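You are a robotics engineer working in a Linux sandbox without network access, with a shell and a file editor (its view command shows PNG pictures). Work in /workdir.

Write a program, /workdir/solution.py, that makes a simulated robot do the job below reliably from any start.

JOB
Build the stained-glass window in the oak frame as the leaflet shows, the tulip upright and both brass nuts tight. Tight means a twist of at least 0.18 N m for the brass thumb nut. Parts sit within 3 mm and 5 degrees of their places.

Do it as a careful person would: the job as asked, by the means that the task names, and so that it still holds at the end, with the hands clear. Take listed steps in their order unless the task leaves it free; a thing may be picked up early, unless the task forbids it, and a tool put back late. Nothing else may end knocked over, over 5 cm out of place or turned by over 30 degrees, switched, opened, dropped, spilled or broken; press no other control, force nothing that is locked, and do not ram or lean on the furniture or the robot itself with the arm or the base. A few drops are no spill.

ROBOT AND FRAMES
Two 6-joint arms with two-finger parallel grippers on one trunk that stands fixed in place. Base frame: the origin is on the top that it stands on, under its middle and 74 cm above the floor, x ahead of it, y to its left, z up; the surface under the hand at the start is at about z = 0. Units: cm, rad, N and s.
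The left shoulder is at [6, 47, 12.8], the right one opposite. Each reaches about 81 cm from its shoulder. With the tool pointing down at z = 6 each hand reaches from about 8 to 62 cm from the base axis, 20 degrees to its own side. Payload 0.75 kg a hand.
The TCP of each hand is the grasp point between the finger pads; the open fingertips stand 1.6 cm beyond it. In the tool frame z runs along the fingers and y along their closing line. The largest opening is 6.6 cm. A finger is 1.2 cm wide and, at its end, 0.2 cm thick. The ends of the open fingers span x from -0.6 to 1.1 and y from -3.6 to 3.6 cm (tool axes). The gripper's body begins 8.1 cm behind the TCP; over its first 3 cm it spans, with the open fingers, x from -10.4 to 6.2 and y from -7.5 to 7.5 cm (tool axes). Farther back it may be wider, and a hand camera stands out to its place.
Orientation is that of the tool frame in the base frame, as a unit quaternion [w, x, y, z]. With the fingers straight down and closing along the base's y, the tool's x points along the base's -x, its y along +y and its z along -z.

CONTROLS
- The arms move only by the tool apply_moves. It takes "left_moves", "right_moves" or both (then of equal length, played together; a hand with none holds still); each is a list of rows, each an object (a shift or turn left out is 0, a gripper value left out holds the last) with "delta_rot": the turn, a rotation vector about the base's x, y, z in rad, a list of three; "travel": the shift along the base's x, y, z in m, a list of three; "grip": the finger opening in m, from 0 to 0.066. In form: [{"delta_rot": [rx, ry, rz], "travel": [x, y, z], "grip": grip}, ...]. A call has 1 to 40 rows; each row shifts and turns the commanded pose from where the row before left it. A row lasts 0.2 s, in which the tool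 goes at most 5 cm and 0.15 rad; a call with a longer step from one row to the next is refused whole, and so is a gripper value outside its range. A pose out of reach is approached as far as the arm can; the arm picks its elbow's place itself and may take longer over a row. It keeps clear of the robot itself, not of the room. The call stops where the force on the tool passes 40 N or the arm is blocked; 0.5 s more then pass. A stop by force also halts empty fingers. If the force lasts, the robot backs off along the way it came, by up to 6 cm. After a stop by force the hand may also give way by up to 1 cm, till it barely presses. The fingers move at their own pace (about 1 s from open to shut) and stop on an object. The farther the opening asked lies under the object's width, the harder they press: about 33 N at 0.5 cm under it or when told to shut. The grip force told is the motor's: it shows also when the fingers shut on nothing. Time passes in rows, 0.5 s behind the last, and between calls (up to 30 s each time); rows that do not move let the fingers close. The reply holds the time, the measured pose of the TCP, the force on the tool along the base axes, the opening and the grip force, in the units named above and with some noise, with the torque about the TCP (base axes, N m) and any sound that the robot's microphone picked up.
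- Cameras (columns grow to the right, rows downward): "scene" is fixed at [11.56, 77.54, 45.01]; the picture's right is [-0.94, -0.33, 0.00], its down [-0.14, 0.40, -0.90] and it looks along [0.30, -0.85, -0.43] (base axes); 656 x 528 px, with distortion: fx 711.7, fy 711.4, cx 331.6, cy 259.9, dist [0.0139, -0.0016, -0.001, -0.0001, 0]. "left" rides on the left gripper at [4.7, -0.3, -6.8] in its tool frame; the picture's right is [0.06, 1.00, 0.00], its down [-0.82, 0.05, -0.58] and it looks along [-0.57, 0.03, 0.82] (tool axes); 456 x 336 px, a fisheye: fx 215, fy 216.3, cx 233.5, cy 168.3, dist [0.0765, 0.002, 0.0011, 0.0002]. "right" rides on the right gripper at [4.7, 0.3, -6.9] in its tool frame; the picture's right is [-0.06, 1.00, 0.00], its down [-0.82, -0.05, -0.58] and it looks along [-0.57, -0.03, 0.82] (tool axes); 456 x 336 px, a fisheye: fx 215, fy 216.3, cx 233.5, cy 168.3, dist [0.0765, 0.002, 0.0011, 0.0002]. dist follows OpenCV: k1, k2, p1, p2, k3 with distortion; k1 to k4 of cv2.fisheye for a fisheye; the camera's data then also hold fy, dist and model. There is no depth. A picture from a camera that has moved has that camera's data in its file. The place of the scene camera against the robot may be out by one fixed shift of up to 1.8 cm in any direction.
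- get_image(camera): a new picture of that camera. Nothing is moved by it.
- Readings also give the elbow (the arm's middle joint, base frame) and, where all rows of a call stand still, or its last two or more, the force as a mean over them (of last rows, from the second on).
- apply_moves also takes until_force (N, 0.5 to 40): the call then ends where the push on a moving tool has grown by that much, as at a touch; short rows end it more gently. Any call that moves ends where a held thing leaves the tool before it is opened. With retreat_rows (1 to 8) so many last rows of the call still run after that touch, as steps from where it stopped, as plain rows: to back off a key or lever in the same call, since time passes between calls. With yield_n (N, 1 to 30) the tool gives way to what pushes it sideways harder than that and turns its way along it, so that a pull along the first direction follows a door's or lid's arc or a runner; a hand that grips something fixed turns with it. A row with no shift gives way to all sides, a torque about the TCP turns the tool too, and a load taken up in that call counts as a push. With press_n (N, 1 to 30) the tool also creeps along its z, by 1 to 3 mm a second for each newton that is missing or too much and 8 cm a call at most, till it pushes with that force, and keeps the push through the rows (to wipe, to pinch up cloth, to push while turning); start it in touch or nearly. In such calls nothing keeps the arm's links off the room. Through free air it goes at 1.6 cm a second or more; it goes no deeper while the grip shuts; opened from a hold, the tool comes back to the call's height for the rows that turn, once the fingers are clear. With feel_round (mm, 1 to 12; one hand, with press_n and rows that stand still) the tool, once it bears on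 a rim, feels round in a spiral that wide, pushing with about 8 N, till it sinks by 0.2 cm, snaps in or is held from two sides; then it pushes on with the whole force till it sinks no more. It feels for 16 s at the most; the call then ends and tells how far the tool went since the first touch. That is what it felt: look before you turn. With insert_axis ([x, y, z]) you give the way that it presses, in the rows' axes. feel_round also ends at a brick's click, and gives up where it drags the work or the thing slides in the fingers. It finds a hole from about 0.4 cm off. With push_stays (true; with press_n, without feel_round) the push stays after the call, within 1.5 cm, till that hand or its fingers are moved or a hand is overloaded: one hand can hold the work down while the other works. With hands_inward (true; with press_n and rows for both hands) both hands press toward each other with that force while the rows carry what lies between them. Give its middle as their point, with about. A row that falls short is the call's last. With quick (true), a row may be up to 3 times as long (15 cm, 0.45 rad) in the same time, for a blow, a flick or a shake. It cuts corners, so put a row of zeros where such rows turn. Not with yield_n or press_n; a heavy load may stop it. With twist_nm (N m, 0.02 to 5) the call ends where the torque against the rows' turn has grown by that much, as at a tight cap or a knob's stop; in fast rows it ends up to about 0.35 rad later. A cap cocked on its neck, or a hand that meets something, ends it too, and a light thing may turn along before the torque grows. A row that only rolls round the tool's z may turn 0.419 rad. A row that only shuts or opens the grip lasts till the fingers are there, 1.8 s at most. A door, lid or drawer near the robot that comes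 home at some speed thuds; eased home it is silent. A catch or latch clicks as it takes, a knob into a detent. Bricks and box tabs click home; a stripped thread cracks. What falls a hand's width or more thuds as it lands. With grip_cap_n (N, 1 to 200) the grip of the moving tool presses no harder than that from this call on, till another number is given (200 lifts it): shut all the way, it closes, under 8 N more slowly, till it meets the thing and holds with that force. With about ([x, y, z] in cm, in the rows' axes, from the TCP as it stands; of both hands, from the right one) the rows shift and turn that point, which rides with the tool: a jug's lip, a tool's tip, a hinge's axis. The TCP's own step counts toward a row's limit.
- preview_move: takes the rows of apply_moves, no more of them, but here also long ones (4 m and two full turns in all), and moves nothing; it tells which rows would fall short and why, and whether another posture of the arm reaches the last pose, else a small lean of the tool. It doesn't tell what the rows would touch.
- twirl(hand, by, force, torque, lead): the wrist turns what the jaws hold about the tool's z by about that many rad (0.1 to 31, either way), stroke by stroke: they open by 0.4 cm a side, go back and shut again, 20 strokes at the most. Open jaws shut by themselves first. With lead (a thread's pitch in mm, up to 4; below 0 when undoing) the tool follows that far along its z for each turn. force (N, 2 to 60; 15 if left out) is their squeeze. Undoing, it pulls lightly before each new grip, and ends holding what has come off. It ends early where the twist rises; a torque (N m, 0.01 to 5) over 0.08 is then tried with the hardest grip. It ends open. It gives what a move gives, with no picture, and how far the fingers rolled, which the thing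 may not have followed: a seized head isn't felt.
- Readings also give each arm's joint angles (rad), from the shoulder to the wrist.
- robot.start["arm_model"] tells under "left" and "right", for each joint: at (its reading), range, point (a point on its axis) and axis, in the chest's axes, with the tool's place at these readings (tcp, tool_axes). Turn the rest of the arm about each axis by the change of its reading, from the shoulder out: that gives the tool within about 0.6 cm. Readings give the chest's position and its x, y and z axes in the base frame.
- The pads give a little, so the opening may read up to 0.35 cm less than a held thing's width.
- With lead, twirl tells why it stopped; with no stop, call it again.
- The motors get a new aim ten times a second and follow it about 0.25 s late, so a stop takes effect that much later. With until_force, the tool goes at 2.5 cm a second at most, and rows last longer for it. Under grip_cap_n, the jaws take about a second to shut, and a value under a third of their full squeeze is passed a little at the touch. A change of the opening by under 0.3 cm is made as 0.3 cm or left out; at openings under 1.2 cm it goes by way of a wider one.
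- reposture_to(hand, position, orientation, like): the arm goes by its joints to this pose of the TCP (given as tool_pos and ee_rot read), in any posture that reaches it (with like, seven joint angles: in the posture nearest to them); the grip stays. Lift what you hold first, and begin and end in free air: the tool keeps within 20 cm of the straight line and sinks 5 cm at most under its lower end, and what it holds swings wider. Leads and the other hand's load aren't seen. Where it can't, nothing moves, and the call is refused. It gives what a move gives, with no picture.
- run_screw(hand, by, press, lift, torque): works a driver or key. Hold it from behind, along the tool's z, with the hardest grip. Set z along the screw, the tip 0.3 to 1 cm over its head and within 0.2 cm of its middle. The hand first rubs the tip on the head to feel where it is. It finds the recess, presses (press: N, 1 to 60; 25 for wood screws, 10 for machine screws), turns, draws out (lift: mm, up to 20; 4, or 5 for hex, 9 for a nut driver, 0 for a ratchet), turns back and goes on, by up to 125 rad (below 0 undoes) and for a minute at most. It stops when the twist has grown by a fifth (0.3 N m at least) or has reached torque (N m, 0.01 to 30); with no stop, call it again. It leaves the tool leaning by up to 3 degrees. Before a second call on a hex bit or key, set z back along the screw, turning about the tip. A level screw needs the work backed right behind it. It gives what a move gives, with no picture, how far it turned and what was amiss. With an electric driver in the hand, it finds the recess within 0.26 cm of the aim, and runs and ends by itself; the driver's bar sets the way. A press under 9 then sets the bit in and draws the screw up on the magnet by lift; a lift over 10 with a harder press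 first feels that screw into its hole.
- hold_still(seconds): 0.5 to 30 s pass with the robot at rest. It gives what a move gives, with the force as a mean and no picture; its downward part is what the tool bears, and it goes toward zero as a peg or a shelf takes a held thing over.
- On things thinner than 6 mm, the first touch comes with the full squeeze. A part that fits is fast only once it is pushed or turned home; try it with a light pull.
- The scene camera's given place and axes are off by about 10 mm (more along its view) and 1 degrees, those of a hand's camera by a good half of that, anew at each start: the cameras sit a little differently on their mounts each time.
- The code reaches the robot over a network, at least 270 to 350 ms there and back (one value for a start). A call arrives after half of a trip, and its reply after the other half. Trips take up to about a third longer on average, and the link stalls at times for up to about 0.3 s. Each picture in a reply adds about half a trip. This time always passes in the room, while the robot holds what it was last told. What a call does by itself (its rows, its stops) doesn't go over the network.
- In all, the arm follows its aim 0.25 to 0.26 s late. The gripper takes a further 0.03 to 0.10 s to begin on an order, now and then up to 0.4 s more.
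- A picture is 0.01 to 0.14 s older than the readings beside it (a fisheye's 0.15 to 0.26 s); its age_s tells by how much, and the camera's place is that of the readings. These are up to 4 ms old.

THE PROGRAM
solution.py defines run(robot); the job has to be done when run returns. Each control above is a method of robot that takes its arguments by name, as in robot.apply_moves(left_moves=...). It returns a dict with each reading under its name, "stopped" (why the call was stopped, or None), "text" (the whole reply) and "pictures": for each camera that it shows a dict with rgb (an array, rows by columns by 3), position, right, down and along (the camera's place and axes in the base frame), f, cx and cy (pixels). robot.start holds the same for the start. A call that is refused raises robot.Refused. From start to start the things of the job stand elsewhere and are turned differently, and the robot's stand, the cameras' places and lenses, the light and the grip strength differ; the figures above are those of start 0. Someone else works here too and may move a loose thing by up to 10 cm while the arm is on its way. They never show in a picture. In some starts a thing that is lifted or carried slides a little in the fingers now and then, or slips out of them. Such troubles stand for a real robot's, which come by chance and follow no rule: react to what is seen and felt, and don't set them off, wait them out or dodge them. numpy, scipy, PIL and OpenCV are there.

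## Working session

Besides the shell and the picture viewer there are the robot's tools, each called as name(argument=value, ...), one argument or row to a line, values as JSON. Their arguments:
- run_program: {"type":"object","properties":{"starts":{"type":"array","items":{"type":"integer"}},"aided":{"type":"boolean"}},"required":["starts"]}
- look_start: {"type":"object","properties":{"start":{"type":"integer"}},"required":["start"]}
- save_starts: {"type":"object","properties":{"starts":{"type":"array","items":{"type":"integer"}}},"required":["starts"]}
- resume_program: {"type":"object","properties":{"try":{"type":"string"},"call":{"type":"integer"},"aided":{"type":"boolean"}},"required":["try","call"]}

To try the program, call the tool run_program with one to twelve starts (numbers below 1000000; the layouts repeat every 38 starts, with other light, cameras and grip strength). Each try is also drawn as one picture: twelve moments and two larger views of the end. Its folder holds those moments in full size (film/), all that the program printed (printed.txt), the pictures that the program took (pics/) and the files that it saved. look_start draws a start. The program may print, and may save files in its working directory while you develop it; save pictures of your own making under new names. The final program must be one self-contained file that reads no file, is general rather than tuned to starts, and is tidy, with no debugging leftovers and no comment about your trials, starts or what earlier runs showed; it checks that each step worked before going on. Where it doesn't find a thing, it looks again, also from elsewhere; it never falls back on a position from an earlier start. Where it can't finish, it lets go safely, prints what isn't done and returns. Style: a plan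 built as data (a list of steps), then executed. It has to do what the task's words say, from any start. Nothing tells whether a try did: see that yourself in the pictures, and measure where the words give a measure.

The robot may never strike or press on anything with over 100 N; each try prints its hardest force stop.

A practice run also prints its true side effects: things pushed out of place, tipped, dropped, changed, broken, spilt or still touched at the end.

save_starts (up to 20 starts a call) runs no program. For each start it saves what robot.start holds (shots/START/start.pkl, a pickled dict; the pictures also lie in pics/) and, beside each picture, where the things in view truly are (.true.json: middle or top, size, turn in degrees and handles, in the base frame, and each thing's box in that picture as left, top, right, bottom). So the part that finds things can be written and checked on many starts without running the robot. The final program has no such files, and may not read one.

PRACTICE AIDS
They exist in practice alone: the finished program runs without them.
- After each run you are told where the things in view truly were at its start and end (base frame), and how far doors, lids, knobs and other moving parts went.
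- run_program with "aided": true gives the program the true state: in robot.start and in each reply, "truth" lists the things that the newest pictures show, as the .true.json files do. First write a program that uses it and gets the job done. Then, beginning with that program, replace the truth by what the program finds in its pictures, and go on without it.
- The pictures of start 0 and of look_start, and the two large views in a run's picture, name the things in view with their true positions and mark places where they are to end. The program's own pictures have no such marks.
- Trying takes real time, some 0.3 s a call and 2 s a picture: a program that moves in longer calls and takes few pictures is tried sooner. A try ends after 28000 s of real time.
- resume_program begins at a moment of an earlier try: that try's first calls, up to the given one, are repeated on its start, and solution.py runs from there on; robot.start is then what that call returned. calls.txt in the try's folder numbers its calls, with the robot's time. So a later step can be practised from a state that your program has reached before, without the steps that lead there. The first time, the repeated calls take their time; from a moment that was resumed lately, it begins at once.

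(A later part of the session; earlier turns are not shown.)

```bash
cd /workdir && wc -l src/*.py && cat src/10_geometry.py src/20_shapes.py src/25_arm.py
```

```text
   98 src/10_geometry.py
  193 src/20_shapes.py
   79 src/25_arm.py
  304 src/30_vision.py
   68 src/35_kinds.py
  164 src/40_world.py
  118 src/45_clear.py
  108 src/50_motion.py
  235 src/55_eyes.py
  114 src/57_survey.py
  131 src/60_plan.py
  239 src/70_work.py
   23 src/90_run.py
 1874 total
"""Builds the stained-glass window with two arms and their hand cameras.

Every thing is a model of convex solids whose edges are fitted to the pictures. One Kalman filter
keeps the things' poses together with the arms' own errors, so that a held part is known against
the frame far better than the readings tell. Units are cm, rad and N; a pose is a 4 x 4 matrix and
a twist is (shift, rotation vector).
"""
import contextlib
import functools
import itertools
from collections import namedtuple

import cv2
import numpy as np
from scipy.linalg import block_diag
from scipy.optimize import linear_sum_assignment
from scipy.spatial import ConvexHull
from scipy.spatial.transform import Rotation

cv2.setNumThreads(1)
RANDOM = np.random.default_rng(1)
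DEG = np.pi / 180
X, Y, Z = np.eye(3)


class Trouble(Exception):
    """A step did not work out."""


# ---------------------------------------------------------------- geometry

def pose(axes=np.eye(3), at=(0, 0, 0)):
    result = np.eye(4)
    result[:3, :3], result[:3, 3] = axes, at
    return result


def shift(x=0.0, y=0.0, z=0.0):
    return pose(at=(x, y, z))


def turn(axis, angle):
    return pose(cv2.Rodrigues(np.asarray(axis, float) * angle)[0])


def poses(axes, at):
    """Many poses, from rows of axes and of places."""
    result = np.tile(np.eye(4), (len(at), 1, 1))
    result[:, :3, :3], result[:, :3, 3] = axes, at
    return result


def invert(a):
    result = a.copy()
    result[..., :3, :3] = a[..., :3, :3].swapaxes(-1, -2)
    result[..., :3, 3:] = -result[..., :3, :3] @ a[..., :3, 3:]
    return result


def carry(a, points):
    """Points moved by a pose; by many poses, a row of points for each."""
    return points @ a[..., :3, :3].swapaxes(-1, -2) + (a[:3, 3] if a.ndim == 2 else a[:, None, :3, 3])


def twisted(twist):
    return pose(turn(twist[3:], 1.0)[:3, :3], twist[:3])


def twist_of(a):
    return np.r_[a[:3, 3], Rotation.from_matrix(a[:3, :3]).as_rotvec()]


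def adjoint(a):
    """Maps a twist in the frame `a` to the frame that `a` is given in."""
    result = np.zeros((6, 6))
    result[:3, :3] = result[3:, 3:] = a[:3, :3]
    result[:3, 3:] = np.cross(a[:3, 3], a[:3, :3].T).T
    return result


def blend(a, b, share):
    """The pose at that share of the straight way from a to b."""
    spin = twist_of(b @ invert(a))[3:]
    return pose(turn(spin, share)[:3, :3] @ a[:3, :3], a[:3, 3] + share * (b[:3, 3] - a[:3, 3]))


def norm(vectors):
    return np.sqrt(np.einsum('...i,...i', vectors, vectors))


def unit(vectors):
    vectors = np.asarray(vectors, float)
    return vectors / (norm(vectors)[..., None] + 1e-12)


def spread(*sigmas):
    """Covariance of a twist from its six deviations, in cm and degrees."""
    return np.diag((np.array(sigmas, float) * [1, 1, 1, DEG, DEG, DEG]) ** 2)


# ---------------------------------------------------------------- shapes

TABLE, OAK, PLY, LEAD, BRASS, BLACK, PAPER, GLASS, ANY = range(9)
Solid = namedtuple('Solid', 'corners material face_material round', defaults=(None, False))


def box(xs, ys, zs, material, face_material=None):
    """A box between these bounds; one number stands for plus and minus that."""
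    spans = [(-s, s) if np.isscalar(s) else s for s in (xs, ys, zs)]
    return Solid(np.array(list(itertools.product(*spans)), float), material, face_material)


def lathe(rings, material, x=0.0, sides=20):
    """A round solid through rings of (radius, height)."""
    angles = np.arange(sides) * 2 * np.pi / sides
    corners = [(x + r * np.cos(a), r * np.sin(a), z) for r, z in rings for a in angles]
    return Solid(np.array(corners), material, None, True)


def mirrored(solids, axis):
    return solids + [s._replace(corners=s.corners * (1 - 2 * axis)) for s in solids]


class Shape:
    """A union of convex solids, with points along its edges for fitting it and for keeping clear of it."""

    def __init__(self, solids, step=0.15):
        planes, paint, self.first, edges = [], [], [], []
        for solid in solids:
            hull = ConvexHull(solid.corners)
            own = np.unique(hull.equations.round(6) + 0.0, axis=0)
            self.first.append(len(planes))
            planes += list(own)
            faced = solid.face_material is not None
            paint += [solid.face_material if faced and abs(p[1]) > 0.9 else solid.material for p in own]
            for i, neighbours in enumerate(hull.neighbors):
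                for k, j in enumerate(neighbours):
                    sides = hull.equations[[i, j], :3]
                    if i < j and sides[0] @ sides[1] < 0.9999:
                        edges.append((solid.corners[np.delete(hull.simplices[i], k)], sides, solid.round))
        self.solids, self.planes, self.paint = solids, np.array(planes, np.float32), np.array(paint)
        self.corners = np.unique(np.concatenate([s.corners for s in solids]), axis=0)
        self.bounds = np.array([self.corners.min(0), self.corners.max(0)])
        self.middle, self.half = self.bounds.mean(0), np.ptp(self.bounds, axis=0) / 2
        self._sample(edges, step)
        self.rim = np.r_[self.corners, self.points[self.spacing >= 4 * step]]

    def _sample(self, edges, step):
        rows = []
        for number, ((a, b), sides, is_round) in enumerate(edges):
            count = max(1, round(norm(b - a) / step))
            k = np.arange(count)
            away = np.abs(k - count // 2)
            level = np.where(away == 0, 2 * count, away & -away)
            fixed = np.r_[unit(b - a), sides.ravel(), number, is_round, sides[0] @ sides[1] > 0.85]
            rows.append(np.c_[a + ((k + 0.5) / count)[:, None] * (b - a), np.tile(fixed, (count, 1)), level])
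        rows = np.concatenate(rows)
        filled = sum((self.distance(rows[:, :3] + 0.01 * (i * rows[:, 6:9] + j * rows[:, 9:12])) < -1e-4).astype(int)
                     for i, j in ((1, -1), (-1, 1), (1, 1)))
        rows = rows[np.where(rows[:, 13] > 0, filled < 3, filled % 2 == 0) | (rows[:, 14] > 0) & (filled < 3)]
        self.points, self.tangents, self.sides = rows[:, :3], rows[:, 3:6], rows[:, 6:12].reshape(-1, 2, 3)
        self.edge, self.soft, self.spacing = rows[:, 12].astype(int), rows[:, 14] > 0, rows[:, 15] * step

    def rough_distance(self, points):
        return norm(np.maximum(np.abs(points - self.middle) - self.half, 0))

    def distance(self, points):
        """How far points lie outside it; near an edge somewhat less than that."""
        heights = self.planes[:, :3] @ points.T.astype(np.float32) + self.planes[:, 3:]
        return np.min([part.max(0) for part in np.split(heights, self.first[1:])], 0)

    def gaps(self, points, cap, radii=0.0):
        """For each row of points, or of balls, the least distance from it, up to `cap`."""
        rough = self.rough_distance(points)
        near = rough - radii < cap
        if near.any():
            rough[near] = np.maximum(self.distance(points[near]), np.where(rough[near] > 0, rough[near], -np.inf))
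        return np.minimum((rough - radii).min(1), cap)

    def overlap(self, place, others):
        """The share of its edges that lie inside other shapes."""
        points = carry(place, self.rim)
        return sum(np.mean(shape.distance(carry(invert(at), points)) < -0.12) for shape, at in others)

    def cast(self, origin, rays, depth):
        """For the rays that meet it nearer than `depth`: their indices, depths and planes."""
        ends = (self.bounds - origin)[:, None] / np.where(np.abs(rays) < 1e-9, 1e-9, rays)
        near, far = ends.min(0).max(1), ends.max(0).min(1)
        which = np.flatnonzero((near < far) & (far > 0) & (near < depth))
        if not len(which):
            return which, which, which
        slope = self.planes[:, :3] @ rays[which].T.astype(np.float32)
        slope[slope == 0] = 1e-9
        cut = -(self.planes[:, :3] @ origin + self.planes[:, 3]).astype(np.float32)[:, None] / slope
        inward = np.where(slope < 0, cut, -np.inf)
        enter = np.maximum.reduceat(inward, self.first)
        leave = np.minimum.reduceat(np.where(slope > 0, cut, np.inf), self.first)
        hit = np.where((enter < leave) & (enter > 0), enter, np.inf).min(0)
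        met = hit < depth[which]
        return which[met], hit[met], (inward[:, met] == hit[met]).argmax(0)


BASE_TOP, POST_TOP, STUD_TOP = 3.36, 19.28, 21.9
SOCKET_U, SOCKET_FLOOR, STUD_U = 3.22, 0.8, 10.5
PANE_WIDTH, PANE_HEIGHT, LONG_LENGTH, WEB, HEART = 6.0, 7.6, 18.4, 0.3, 0.6
RAIL_HEIGHT, RAIL_LIP, BOARD_TOP = 1.4, 0.5, 0.8
RACK_PLACES = tuple(itertools.product((-4.3, 4.3), (-8.5, 0.0, 8.5)))
HOLDER_PLACES = ((-5.22, 10.26), (0.7, 10.26))
FINGERTIP, WIDEST = 1.6, 6.6


def frame_solids():
    """The oak frame: x runs along the window, y across it."""
    base, post = (0.53, BASE_TOP), (BASE_TOP, POST_TOP)
    half = [box((SOCKET_U + 0.63, 13.03), 0.46, base, OAK), box((9.53, 11.43), 1.075, post, OAK),
            *mirrored([box((9.1, 9.53), (0.27, 1.075), post, OAK)], Y),
            lathe([(0.275, POST_TOP), (0.275, STUD_TOP - 0.15), (0.15, STUD_TOP)], BRASS, STUD_U, 12)]
    return [box(13.5, 4.8, (0, base[0]), BLACK), box(SOCKET_U - 0.63, 0.46, base, OAK),
            *mirrored([box(13.03, (0.46, 4.3), base, OAK)], Y), *mirrored(half, X)]


def long_solids():
    """A long strip, from its foot up; the grooves open along x."""
    return [box(WEB / 2, 0.3, (0, LONG_LENGTH), LEAD), *mirrored([box(0.6, (0.3, 0.45), (0, LONG_LENGTH), LEAD)], Y)]


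def short_solids():
    """A short strip about its middle, along x; the grooves open along z."""
    return [box(2.51, 0.3, HEART / 2, LEAD), *mirrored([box(2.51, (0.3, 0.45), 0.6, LEAD)], Y),
            *mirrored([box((2.51, 3.0), 0.185, HEART / 2, LEAD)], X)]


def pane_solids():
    return [box(PANE_WIDTH / 2, 0.2, (0, PANE_HEIGHT), GLASS, ANY)]


def rail_solids():
    """The top rail, from the face that rests on the posts."""
    return [box(11.8, 1.2, (0, RAIL_HEIGHT), OAK), *mirrored([box(8.78, (0.57, 1.2), (-RAIL_LIP, 0), OAK)], Y),
            *mirrored([lathe([(0.373, -0.012), (0.373, RAIL_HEIGHT + 0.012)], BLACK, STUD_U, 12)], X)]


def nut_solids():
    return [lathe([(1.28, 0), (1.28, 1.22)], BRASS), lathe([(0.79, 1.22), (0.4, 1.75)], BRASS, sides=12),
            lathe([(0.4, 1.75), (0.75, 2.05), (0.08, 3.0)], BRASS, sides=12)]


def rack_solids():
    """The pane rack: three slots along x."""
    ribs = [box(7.65, (row + side * 0.25, row + side * 1.03), (BOARD_TOP, 2.0), PLY)
            for _, row in RACK_PLACES[:3] for side in (-1, 1)]
    return [box(8.0, 11.0, (0, BOARD_TOP), PLY)] + ribs


def board_solids():
    """The strip board with the block that holds the long strips."""
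    ribs = [box((-6.0, -1.05), (y - 0.19, y + 0.19), (BOARD_TOP, 2.0), PLY) for y in (-10.03, -5.52, -1.01)]
    return [box(8.0, 12.5, (0, BOARD_TOP), PLY), box((-7.52, 2.98), (8.52, 12.0), (BOARD_TOP, 3.8), PLY)] + ribs


def leaflet_solids():
    """The leaflet leans back from its foot at -y."""
    side = ((-9.6, 0), (-9.3, 0), (9.4, 26.5), (9.7, 26.3))
    return [Solid(np.array([(x, y, z) for x in (-21, 21) for y, z in side], float), PAPER)]


def finger_solids(opening):
    """The two fingers in the tool's axes: for each the blade and its root."""
    tip = [(x, y, 1.53) for x in (-0.145, 0.86) for y in (0.06, 0.23)]
    waist = [(x, y, -2.47) for x in (-1.56, 1.65) for y in (0.44, 2.02)]
    root = [(x, y, z) for x, z, inner in ((-3.1, -6.8, 0.85), (3.1, -6.8, 0.5), (2.9, -3.9, 0.4)) for y in (inner, 2.9)]
    return mirrored([Solid(np.array(part) + Y * opening / 2, BLACK) for part in (tip + waist, waist + root)], Y)


@functools.lru_cache(40)
def finger_shape(opening):
    return Shape(finger_solids(opening))


@functools.lru_cache(40)
def hand_shape(opening):
    """The whole gripper, its body a little too large, for keeping clear."""
    tip = [(x, y, FINGERTIP) for x in (-0.3, 0.97) for y in (0.0, 0.25)]
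    waist = [(x, y, -2.5) for x in (-1.9, 1.9) for y in (0.25, 2.1)]
    root = [(x, y, z) for x, z in ((-3.2, -7), (3.2, -7), (3.1, -3.9), (-2.9, -4.4)) for y in (0.35, 3.0)]
    fingers = [Solid(np.array(part) + Y * opening / 2, BLACK) for part in (tip + waist, waist + root)]
    bracket = ((-10.2, -8.6), (-11.5, -11.4), (-7.5, -15.5), (-3.5, -17.5), (-3.5, -12.5), (-7.5, -8.9))
    return Shape(mirrored(fingers, Y) + [
        box(3.4, 7.8, (-10.3, -6.7), BLACK), box((3.4, 6.5), 1.6, (-9.6, -6.4), BLACK),
        box((-4.1, 3.0), 3.5, (-17.5, -10.3), BLACK),
        Solid(np.array([(x, y, z) for x, z in bracket for y in (-3.3, 3.3)]), BLACK)], 0.5)


# ---------------------------------------------------------------- the arms' geometry

SHOULDERS = {'left': np.array([6.0, 47.0, 12.79]), 'right': np.array([6.0, -47.0, 12.79])}
UPPER_ARM, ELBOW_ANGLE, FOREARM, HAND = 30.594, 0.1974, 30.0, 19.98
JOINT_AXES = (2, 1, 1, 2, 1, 2)
JOINT_PLACES = np.array([(0, 0, 0), (0, 0, 0), (UPPER_ARM * np.sin(ELBOW_ANGLE), 0, UPPER_ARM * np.cos(ELBOW_ANGLE)),
                         (0, 0, FOREARM), (0, 0, 0), (0, 0, HAND)])
WAIST, UPPER, FORE, ROLL, WRIST, TOOL = range(6)
LINK_WEIGHTS = ((UPPER, (1, 0, 17), 8.8), (FORE, (0, 0, 15), 7.8), (TOOL, (-1, 0, -12), 8.8))
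SAG = np.array([0.0, 2.4, 2.0, 19.0, 7.0, 0.0]) * 1e-3
FRICTION, LOAD_FRICTION = np.array([2.2, 4.0, 5.2, 2.7, 2.1, 2.2]) * 1e-3, np.array([0, 1.2, 0, 0, 0, 0]) * 1e-3


def joint_limits(side):
    """The range that is used; toward the middle the waist ends where the arm would meet the trunk."""
    waist = (-1.31, 0.9) if side == 'left' else (-0.9, 1.31)
    return np.array([waist, (-1.3, 1.18), (0.36, 2.8), (-2.98, 2.98), (0.25, 2.14), (-2.98, 2.98)]).T


def link_poses(side, joints):
    """The six links' poses for rows of joint angles; the last is the tool's."""
    joints = np.atleast_2d(joints)
    steps = np.tile(np.eye(4), (6, len(joints), 1, 1))
    for step, axis, angles, place in zip(steps, JOINT_AXES, joints.T, JOINT_PLACES):
        i, j = (axis + 1) % 3, (axis + 2) % 3
        step[:, i, i] = step[:, j, j] = np.cos(angles)
        step[:, j, i], step[:, i, j], step[:, :3, 3] = np.sin(angles), -np.sin(angles), place
    steps[0, :, :3, 3] = SHOULDERS[side]
    return np.stack(list(itertools.accumulate(steps, np.matmul)), 1)


def tool_pose(side, joints):
    return link_poses(side, joints)[0, TOOL]


def solve_joints(side, tools):
    """Joint angles for tool poses, elbow up and wrist bent forward; they may lie beyond the limits."""
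    wrist = tools[..., :3, 3] - HAND * tools[..., :3, 2] - SHOULDERS[side]
    waist, out = np.arctan2(wrist[..., 1], wrist[..., 0]), np.hypot(wrist[..., 0], wrist[..., 1])
    bend = np.arccos(np.clip((norm(wrist) ** 2 - UPPER_ARM ** 2 - FOREARM ** 2) / (2 * UPPER_ARM * FOREARM), -1, 1))
    lean = np.arctan2(out, wrist[..., 2]) - np.arctan2(FOREARM * np.sin(bend), UPPER_ARM + FOREARM * np.cos(bend))
    cw, sw, cp, sp = np.cos(waist), np.sin(waist), np.cos(lean + bend), np.sin(lean + bend)
    forearm = np.stack([cw * cp, sw * cp, -sp, -sw, cw, 0 * cw, cw * sp, sw * sp, cp], -1).reshape(*cw.shape, 3, 3)
    rest = forearm @ tools[..., :3, :3]
    return np.stack([waist, lean - ELBOW_ANGLE, bend + ELBOW_ANGLE, np.arctan2(rest[..., 1, 2], rest[..., 0, 2]),
                     np.arccos(rest[..., 2, 2].clip(-1, 1)), np.arctan2(rest[..., 2, 1], -rest[..., 2, 0])], -1)


def joint_room(side, joints):
    """How far the joints are from their nearest limit."""
    low, high = joint_limits(side)
    return np.minimum(joints - low, high - joints).min(-1)


def joint_twists(links):
    """The twist, in the base frame, that each joint gives the tool per rad."""
    axes = np.array([link[:3, axis] for link, axis in zip(links, JOINT_AXES)])
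    return np.c_[np.cross(links[:, :3, 3], axes), axes].T


def slackness(side, joints):
    """For rows of joint angles: how far each joint sags behind its command, and how far friction holds it back."""
    links, torque = link_poses(side, joints), np.zeros(np.atleast_2d(joints).shape)
    for link, centre, weight in LINK_WEIGHTS:
        at = carry(links[:, link], np.array([centre], float))[:, 0]
        for joint in range(link + 1):
            torque[:, joint] += weight * np.cross(links[:, joint, :3, JOINT_AXES[joint]], at - links[:, joint, :3, 3])[:, 2] / 100
    return SAG * torque, FRICTION + LOAD_FRICTION * np.abs(torque)


def tool_reading(side, reply):
    return pose(Rotation.from_quat(np.roll(reply[side + '_ee_rot'], -1)).as_matrix(), reply[side + '_tool_pos'])


def camera_pose(picture):
    left, _, right = np.linalg.svd(np.array([picture['right'], picture['down'], picture['along']]).T)
    return pose(left @ right, picture['position'])
```

```bash
cd /workdir && cat src/30_vision.py src/35_kinds.py
```

```text
# ---------------------------------------------------------------- pictures

# Material, then mean and deviation of (log red/green, log blue/green, log green) against the table's.
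COLOURS = (
    (TABLE, (0.00, 0.00, 0.00), (0.035, 0.045, 0.25)),
    (TABLE, (0.02, -0.03, -0.45), (0.04, 0.06, 0.25)),
    (OAK, (0.37, -0.22, 0.05), (0.06, 0.09, 0.22)),
    (OAK, (0.47, -0.38, -0.35), (0.06, 0.10, 0.28)),
    (OAK, (0.58, -0.52, -0.90), (0.08, 0.13, 0.35)),
    (PLY, (0.25, -0.08, 0.22), (0.05, 0.07, 0.18)),
    (PLY, (0.35, -0.20, -0.10), (0.06, 0.09, 0.25)),
    (PLY, (0.48, -0.38, -0.65), (0.08, 0.12, 0.30)),
    (LEAD, (0.13, 0.11, -0.45), (0.05, 0.06, 0.28)),
    (LEAD, (0.08, 0.03, -1.05), (0.06, 0.07, 0.30)),
    (LEAD, (0.23, -0.02, -0.85), (0.07, 0.08, 0.32)),
    (BRASS, (0.40, -0.75, -0.30), (0.10, 0.20, 0.40)),
    (BRASS, (0.20, -0.70, -0.55), (0.08, 0.24, 0.35)),
    (BRASS, (0.20, -0.35, 0.30), (0.07, 0.14, 0.18)),
    (BLACK, (0.15, 0.05, -1.45), (0.07, 0.09, 0.42)),
    (PAPER, (0.15, 0.06, 0.28), (0.045, 0.055, 0.22)),
    (GLASS, (0.04, 0.02, 0.12), (0.055, 0.06, 0.28)),
)
CLIPPED, GLARING = 250, np.array([-0.12, -0.12, 5.8])
COLOUR_LOW, COLOUR_STEP, COLOUR_BINS = np.array([-0.3, -1.4, -2.4]), np.array([0.02, 0.03, 0.1]), (56, 60, 32)


def colour_table():
    """How well each colour suits each material, from 0 to 255."""
    grid = np.indices(COLOUR_BINS).reshape(3, -1).T * COLOUR_STEP + COLOUR_LOW
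    table = np.zeros((ANY + 1, len(grid)), np.float32)
    table[ANY] = 0.6
    for material, mean, deviation in COLOURS:
        table[material] = np.maximum(table[material], 1 / (1 + (norm((grid - mean) / deviation) / 2.3) ** 6))
    return (255 * table).astype(np.uint8)


SUITS = colour_table()


def log_colours(rgb):
    level = np.log(cv2.GaussianBlur(rgb.astype(np.float32), (0, 0), 0.7) + 10)
    return np.dstack([level[..., 0] - level[..., 1], level[..., 2] - level[..., 1], level[..., 1]])


def table_colour(rgb, known=None):
    """The table's colour in a picture: the greenest colour that is common there, unless the camera is overexposed."""
    if known is GLARING or known is None and np.mean(rgb.min(2) >= CLIPPED) > 0.3:
        return GLARING
    colours = log_colours(rgb)[::3, ::3].reshape(-1, 3)
    colours = colours[colours[:, 2] > 4.3]
    centre = known
    if known is None:
        centre = np.median(colours[colours[:, 0] <= np.percentile(colours[:, 0], 30)], 0)
    for _ in range(3):
        near = colours[norm((colours - centre) / (0.06, 0.09, 0.7)) < 1]
        if len(near) < 500:
            break
        centre = np.median(near, 0)
    return centre


def gradients(image):
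    """The products of a colour image's slopes along its columns and rows."""
    dx, dy = (cv2.Sobel(image, cv2.CV_32F, *order, scale=1 / 8) for order in ((1, 0), (0, 1)))
    return [np.einsum('ijk,ijk->ij', a, b) for a, b in ((dx, dx), (dx, dy), (dy, dy))]


def look_up(image, pixels):
    pixels = pixels.astype(np.float32)
    return cv2.remap(image, pixels[..., 0], pixels[..., 1], cv2.INTER_LINEAR, borderMode=cv2.BORDER_REPLICATE)


class View:
    """A fisheye picture, with where its camera stood and what is thought to be in it."""

    def __init__(self, picture, table):
        self.rgb, self.table = picture['rgb'], table
        if table is GLARING:
            self.rgb = self.rgb + np.maximum(self.rgb - np.float32(170), 0) ** 2 / 95
        self.size = np.array(self.rgb.shape[1::-1])
        self.focal = np.array([picture['f'], picture['fy']])
        self.centre = np.array([picture['cx'], picture['cy']])
        self.bend = np.r_[np.array(picture['dist'])[::-1], 1.0]
        self.pose, self.robot_parts = np.eye(4), []
        self.arm = self.joints = self.opening = self.other = None

    def project(self, points):
        """Pixels of points in the camera's frame."""
        radius = np.hypot(points[..., 0], points[..., 1]) + 1e-9
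        angle = np.arctan2(radius, points[..., 2])
        return points[..., :2] * (angle * np.polyval(self.bend, angle ** 2) / radius)[..., None] * self.focal + self.centre

    def pixels(self, points):
        return self.project(carry(invert(self.pose), points))

    def rays(self, pixels):
        flat = (pixels - self.centre) / self.focal
        radius = angle = norm(flat) + 1e-9
        for _ in range(6):
            angle = radius / np.polyval(self.bend, angle ** 2)
        return np.c_[flat * (np.sin(angle) / radius)[:, None], np.cos(angle)] @ self.pose[:3, :3].T

    def shows(self, pixels, border=4):
        return ((pixels > border) & (pixels < self.size - 1 - border)).all(-1) & (norm(pixels - self.centre) < 250)

    @functools.lru_cache(3)
    def colours(self):
        return log_colours(self.rgb) - self.table.astype(np.float32)

    @functools.lru_cache(4)
    def tones(self):
        return cv2.GaussianBlur(self.rgb.astype(np.float32), (0, 0), 0.5)

    @functools.lru_cache(18)
    def materials(self, blur):
        """For each material a map of how well the pixels suit it."""
        if blur:
            return np.array([cv2.GaussianBlur(layer, (0, 0), blur) for layer in self.materials(0)])
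        bins = np.rint((self.colours() - COLOUR_LOW) / COLOUR_STEP).astype(int)
        maps = SUITS[:, np.ravel_multi_index(tuple(bins.transpose(2, 0, 1)), COLOUR_BINS, mode='clip')]
        if self.table is GLARING:
            red, green, blue = self.rgb.transpose(2, 0, 1)
            for material, glare in ((TABLE, (green > 290) & (red < 1.03 * blue)), (PLY, (red > 290) & (red > 1.03 * blue)),
                                    (OAK, (red > 290) & (red > 1.4 * blue)), (GLASS, green > 290)):
                maps[material, glare] = 255
        return maps

    @functools.lru_cache(18)
    def edges(self, blur):
        """For eight directions a map of the edges that run across them."""
        if blur:
            return np.array([cv2.convertScaleAbs(cv2.GaussianBlur(layer, (0, 0), blur), alpha=1 + 0.25 * blur)
                             for layer in self.edges(0)])
        xx, xy, yy = gradients(cv2.GaussianBlur(22 * np.sqrt(self.tones() + 8), (0, 0), 0.7))
        angles = np.arange(8, dtype=np.float32)[:, None, None] * np.float32(np.pi / 8)
        cos, sin = np.cos(angles), np.sin(angles)
        across = np.sqrt(np.abs(cos * cos * xx + 2 * cos * sin * xy + sin * sin * yy))
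        clear = np.maximum(across - 1.5 * np.roll(across, 4, 0) - 1, 0)
        return (255 * clear / (clear + 6)).astype(np.uint8)

    def cast(self, rays, scene):
        """What each ray meets first: its depth, its index in the scene (or -1), material and normal."""
        origin = self.pose[:3, 3]
        depth = np.where(rays[:, 2] < -1e-3, -origin[2] / np.minimum(rays[:, 2], -1e-3), 1e3)
        spot = origin + rays * depth[:, None]
        material = np.where((spot[:, 0] > 0) & (spot[:, 0] < 64) & (np.abs(spot[:, 1] + 10) < 49), TABLE, ANY)
        owner, normal = np.full(len(rays), -1), np.tile(Z, (len(rays), 1))
        for number, (shape, place) in enumerate(scene):
            which, hit, plane = shape.cast(carry(invert(place), origin), rays @ place[:3, :3], depth)
            depth[which], owner[which], material[which] = hit, number, shape.paint[plane]
            normal[which] = shape.planes[plane, :3] @ place[:3, :3].T
        return depth, owner, material, normal


class Outline:
    """The edge points of a shape that a view should show, with the materials on their two sides."""

    def __init__(self, view, shape, place, others, wanted=None, gap=3.5):
        self.view, self.place = view, place
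        relative = invert(view.pose) @ place
        sight = shape.points - invert(relative)[:3, 3]
        distance = norm(sight)
        facing = np.einsum('nij,nj->ni', shape.sides, sight) < 0
        scale = view.focal[0] * norm(np.cross(shape.tangents, sight)) / distance ** 2
        use = np.where(shape.soft, facing[:, 0] != facing[:, 1], facing.any(1)) & (shape.spacing * scale > gap)
        use &= view.shows(view.project(carry(relative, shape.points)))
        if wanted is not None:
            use &= wanted(shape.points)
        index = np.flatnonzero(use)
        self.points, self.tangents = shape.points[index], shape.tangents[index]
        pixels, normals = self.projected(place)
        probes = np.concatenate([pixels, pixels - 1.4 * normals, pixels + 1.4 * normals])
        depth, owner, material, normal = (a.reshape(3, len(index), *a.shape[1:]) for a in
                                          view.cast(view.rays(probes), [(shape, place)] + others + view.robot_parts))
        distance = distance[index]
        seen = (depth[0] > distance - 0.06) & (owner[1:] == 0).any(0)
        seen &= ~((owner[1:] > 0) & (depth[1:] < distance - 0.8)).any(0)
        distinct = material[1] != material[2]
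        bent = np.einsum('ni,ni->n', normal[1], normal[2]) < 0.9
        seen &= distinct | bent | (np.abs(depth[1] - depth[2]) > 1.0)
        weight = np.where(distinct, 1.0, np.where(bent, 0.45, 0.2))
        weight *= np.where(carry(place, self.points)[:, 2] < 0.15, 0.4, 1.0)
        self.points, self.tangents, self.weight = self.points[seen], self.tangents[seen], weight[seen]
        self.left, self.right, self.index = material[1, seen], material[2, seen], index[seen]
        self.edge = shape.edge[self.index]

    def projected(self, place):
        relative = invert(self.view.pose) @ place
        pixels = self.view.project(carry(relative, self.points))
        along = unit(self.view.project(carry(relative, self.points + 0.01 * self.tangents)) - pixels)
        return pixels, along[:, ::-1] * (-1, 1)

    def slopes(self, place):
        """How the pixels move with a twist of the shape."""
        relative = invert(self.view.pose) @ place
        moves = np.concatenate([np.broadcast_to(np.eye(3), (len(self.points), 3, 3)),
                                np.cross(np.eye(3), self.points[:, None])], 1)
        moved = self.view.project(carry(relative, self.points[:, None] + 1e-4 * moves))
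        return ((moved - self.view.project(carry(relative, self.points))[:, None]) / 1e-4).transpose(0, 2, 1)

    def rate(self, place, twists, blur):
        """A rough mark for how well each of many twists of the shape suits the picture."""
        pick = slice(None, None, len(self.points) // 220 + 1)
        pixels, normals = (a[pick] for a in self.projected(place))
        moved = pixels + (twists @ self.slopes(place)[pick].reshape(-1, 6).T).reshape(len(twists), -1, 2)
        width, height = self.view.size

        def read(maps, layer, offset):
            at = np.rint(moved + offset * normals).astype(np.int32)
            index = (layer * height + at[..., 1].clip(0, height - 1)) * width + at[..., 0].clip(0, width - 1)
            return maps.ravel()[index] * np.float32(1 / 255)

        materials, left, right, reach = self.view.materials(blur), self.left[pick], self.right[pick], 1 + blur
        direction = np.rint(np.arctan2(normals[:, 1], normals[:, 0]) * 8 / np.pi).astype(int) % 8
        on_left, on_right = read(materials, left, -reach), read(materials, right, reach)
        mark = read(self.view.edges(blur), direction, 0) * (0.4 + on_left * on_right) + 0.3 * (on_left + on_right)
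        mark -= 0.25 * (left != right) * (read(materials, left, reach) + read(materials, right, -reach))
        return mark @ self.weight[pick] * pick.step

    def measure(self, place, reach):
        """For each point: how far off the picture's edge lies, how clear it is, and the slope of that offset."""
        pixels, normals = self.projected(place)
        steps = np.arange(-reach - 2, reach + 2.01, 0.5)
        line = pixels[:, None] + steps[:, None] * normals[:, None]
        along = normals[:, None, ::-1] * (-1.3, 1.3)
        tones = sum(look_up(self.view.tones(), line + k * along) for k in (-1, 0, 1)) / 3
        contrast = norm(tones[:, 5:-3] - tones[:, 3:-5])
        width, height = self.view.size
        at = np.rint(line).astype(int).clip(0, (width - 1, height - 1))
        suits = [self.view.materials(0)[side[:, None], at[..., 1], at[..., 0]] / 255 for side in (self.left, self.right)]
        support = np.sqrt((0.15 + 0.85 * np.maximum(suits[0][:, :-8], suits[0][:, 1:-7]))
                          * (0.15 + 0.85 * np.maximum(suits[1][:, 8:], suits[1][:, 7:-1])))
        strength = contrast * 11 / np.sqrt(tones[:, 4:-4].mean(2) + 8)
        steps, clear = steps[4:-4], support * np.maximum(strength - 2, 0) / (strength + 6)
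        peak = np.zeros(contrast.shape, bool)
        peak[:, 1:-1] = (contrast[:, 1:-1] >= contrast[:, :-2]) & (contrast[:, 1:-1] > contrast[:, 2:])
        best = (peak * clear * np.exp(-0.5 * (steps / (0.7 * reach)) ** 2)).argmax(1).clip(1, len(steps) - 2)
        rows = np.arange(len(best))
        before, top, after = (contrast[rows, best + k] for k in (-1, 0, 1))
        offset = steps[best] + 0.25 * np.clip((before - after) / (before - 2 * top + after - 1e-6), -1, 1)
        return offset, (peak * clear)[rows, best], np.einsum('ni,nij->nj', normals, self.slopes(place))


Fit = namedtuple('Fit', 'place information pull quality amount')
LEAST_DOUBT = spread(*[0.002] * 3, *[0.01] * 3)
MODEL_DOUBT = spread(*[0.012] * 3, *[0.03] * 3)


def outlines_of(views, shape, place, others, wanted=None):
    outlines = [Outline(view, shape, place, others, wanted) for view in views]
    return [outline for outline in outlines if len(outline.points) > 3]


def search(outlines, place, covariance, offset):
    """The twist that suits the pictures best, by ever narrower random trials about the prior's `offset`."""
    slopes = np.concatenate([outline.slopes(place) for outline in outlines])
    firmness = np.linalg.inv(covariance)
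    twist, doubt = np.zeros(6), covariance * 1.5
    for _ in range(7):
        reach = np.sqrt(np.einsum('nij,jk,nik->n', slopes, doubt, slopes).mean())
        blur = 5.0 if reach > 14 else 2.5 if reach > 5 else 1.0
        trials = twist + RANDOM.standard_normal((500, 6)) @ np.linalg.cholesky(doubt).T
        trials[0] = twist
        marks = sum(outline.rate(place, trials, blur) for outline in outlines)
        marks -= 0.4 * np.einsum('ni,ij,nj->n', trials - offset, firmness, trials - offset)
        best = trials[np.argsort(-marks)[:25]]
        twist, doubt = best[:12].mean(0), np.cov(best.T) * 1.3 + doubt * 0.04
        if reach < 1.2:
            break
    return twist


def fit(views, shape, expected, covariance, others, wanted=None):
    """Fits a shape to pictures, from its expected pose and the covariance of that (in its own frame)."""
    place, covariance = expected, covariance + LEAST_DOUBT
    outlines = outlines_of(views, shape, place, others, wanted)
    for share in (1.0, 0.2):
        if not outlines:
            break
        slopes = np.concatenate([outline.slopes(place) for outline in outlines])
        if np.einsum('nij,jk,nik->n', slopes, covariance * share, slopes).mean() < (1.0 if share == 1 else 8.0):
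            break
        offset = twist_of(invert(place) @ expected)
        place = place @ twisted(search(outlines, place, covariance * share, offset * share))
        outlines = outlines_of(views, shape, place, others, wanted)
    if not outlines:
        return Fit(expected, np.zeros((6, 6)), np.zeros(6), 0.0, 0.0)
    firmness = np.linalg.inv(covariance)
    weight = np.concatenate([outline.weight for outline in outlines])
    crowd = np.concatenate([np.bincount(outline.edge)[outline.edge] for outline in outlines])
    trust = weight / (0.2 ** 2 + 0.2 ** 2 * crowd)
    for reach, scale in ((3.0, 1.2), (2.5, 0.8), (2.0, 0.6), (2.0, 0.5)):
        offset, clear, slope = (np.concatenate(a) for a in zip(*[o.measure(place, reach) for o in outlines]))
        step, back = np.zeros(6), twist_of(invert(place) @ expected)
        for _ in range(3):
            strength = trust * clear / (1 + ((offset - slope @ step) / scale) ** 2)
            information = slope.T @ (strength[:, None] * slope)
            step = np.linalg.solve(information + firmness, slope.T @ (strength * offset) + firmness @ back)
        place = place @ twisted(step)
    offset = offset - slope @ step
    agree = np.minimum(clear / 0.5, 1) * np.exp(-0.5 * (offset / 0.7) ** 2)
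    return Fit(place, information, slope.T @ (strength * offset), agree @ weight / weight.sum(), weight.sum())


# ---------------------------------------------------------------- the things of the job

# A thing rests in one of a few ways. Each gives its pose against the middle of its footprint, the
# footprint's length, width and height, how far the pose may be off that, and how rare it is.
Rest = namedtuple('Rest', 'place footprint doubt rarity', defaults=(0.0,))
# A grip is the tool's pose against the thing, the width between the fingers and how poor the hold is.
Grip = namedtuple('Grip', 'tool width cost places')
# The twins of a kind are the turns that leave its shape as it is.
Kind = namedtuple('Kind', 'name shape material rests twins grips', defaults=((), ()))
RARE = 0.05
PAD = np.array([0.35, 0.0, 0.9])
FLAT = spread(0.9, 0.9, 0.01, 0.03, 0.03, 3.5)
BOTH_WAYS = np.eye(4), turn(Z, np.pi)


def grips(closing, along, width, spots, leans, depth=np.inf, places=True):
    """Grips on spots of (x, y, z, cost) that close along one axis and come along another, leaned about the first.

    The fingertips go no farther along the second axis than `depth`.
    """
    result = []
    for (*spot, cost), lean, y in itertools.product(spots, leans, (closing, -closing)):
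        z = carry(turn(closing, lean * DEG), along)
        axes = np.stack([np.cross(y, z), y, z], 1)
        tool = pose(axes, spot - axes @ PAD)
        too_deep = (carry(tool, np.array([(-0.3, 0, FINGERTIP), (0.97, 0, FINGERTIP)])) @ along).max() - depth
        result.append(Grip(shift(*-along * max(too_deep, 0)) @ tool, width, cost, places))
    return result


def half_turns(middle):
    return [shift(z=middle) @ turn(axis, np.pi) @ shift(z=-middle) for axis in (0 * X, X, Y, Z)]


FRAME = Kind('oak frame', Shape(frame_solids()), OAK, [Rest(np.eye(4), (26.0, 8.6, BASE_TOP), FLAT)])
RACK = Kind('pane rack', Shape(rack_solids()), PLY, [Rest(np.eye(4), (16.0, 22.0, BOARD_TOP), FLAT)])
BOARD = Kind('strip board', Shape(board_solids()), PLY, [Rest(way, (16.0, 25.0, BOARD_TOP), FLAT) for way in BOTH_WAYS])
LEAFLET = Kind('leaflet', Shape(leaflet_solids(), 0.4), PAPER, [])
RAIL = Kind(
    'top rail', Shape(rail_solids()), OAK,
    [Rest(shift(z=RAIL_LIP + 0.1), (23.6, 2.4, 1.6), spread(0.6, 0.4, 0.4, 4, 2.5, 2.5))]
    + [Rest(way @ shift(y=0.2, z=0.9) @ turn(X, 22 * DEG), (23.6, 2.4, 1.6), spread(0.6, 0.4, 0.4, 4, 1.5, 2.5), 0.02)
       for way in BOTH_WAYS],
    BOTH_WAYS,
    grips(Y, -Z, 2.4, [(0, 0, 0.8, 0), (3, 0, 0.8, 1), (6, 0, 0.8, 3)], range(-60, 61, 10)))
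NUT = Kind(
    'brass nut', Shape(nut_solids()), BRASS,
    [Rest(np.eye(4), (2.3, 2.3, 1.2), spread(0.4, 0.4, 0.2, 3, 3, 0.1))],
    [turn(Z, angle * DEG) for angle in range(0, 360, 15)],
    grips(Y, -Z, 2.56, [(0, 0, 0.85, 0)], range(0, 61, 10), -0.3))
SHORT = Kind(
    'short strip', Shape(short_solids()), LEAD,
    [Rest(shift(z=0.6), (5.6, 1.1, 0.8), spread(0.4, 0.3, 0.2, 3, 7, 5))],
    half_turns(0.0),
    grips(Y, -Z, 0.9, [(0, 0, 0.4, 0), (1.2, 0, 0.4, 1)], range(-50, 51, 10), 0.38)
    + grips(Z, -Y, 1.2, [(0, 0.2, 0, 1), (1.6, 0.2, 0, 0)], range(-45, 46, 15), 0.25, places=False))
LONG = Kind(
    'long strip', Shape(long_solids()), LEAD, [], half_turns(LONG_LENGTH / 2),
    grips(X, -Z, 1.2, [(0, 0, 9.2, 0), (0, 0, 12, 1), (0, 0, 15, 2)], range(50, 91, 10))
    + grips(X, -Z, 1.2, [(0, 0, 17.3, 3)], range(0, 91, 15))
    + grips(Y, -Z, 0.9, [(0, 0, 17.3, 3)], range(0, 91, 15)))
PANE = Kind(
    'pane', Shape(pane_solids()), GLASS, [], BOTH_WAYS,
    grips(Y, -Z, 0.4, [(0, 0, 6.8, 0), (1.3, 0, 6.8, 0.5)], range(-50, 51, 10))
    + grips(Y, -Z, 0.4, [(2.0, 0, 3.8, 0), (2.0, 0, 2.2, 0.5), (2.0, 0, 5.5, 0.5)], range(45, 106, 15), places=False)
    + grips(X, -Z, 6.0, [(0, 0, 6.2, 2), (0, 0, 4.5, 2)], range(30, 91, 15), places=False))
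```

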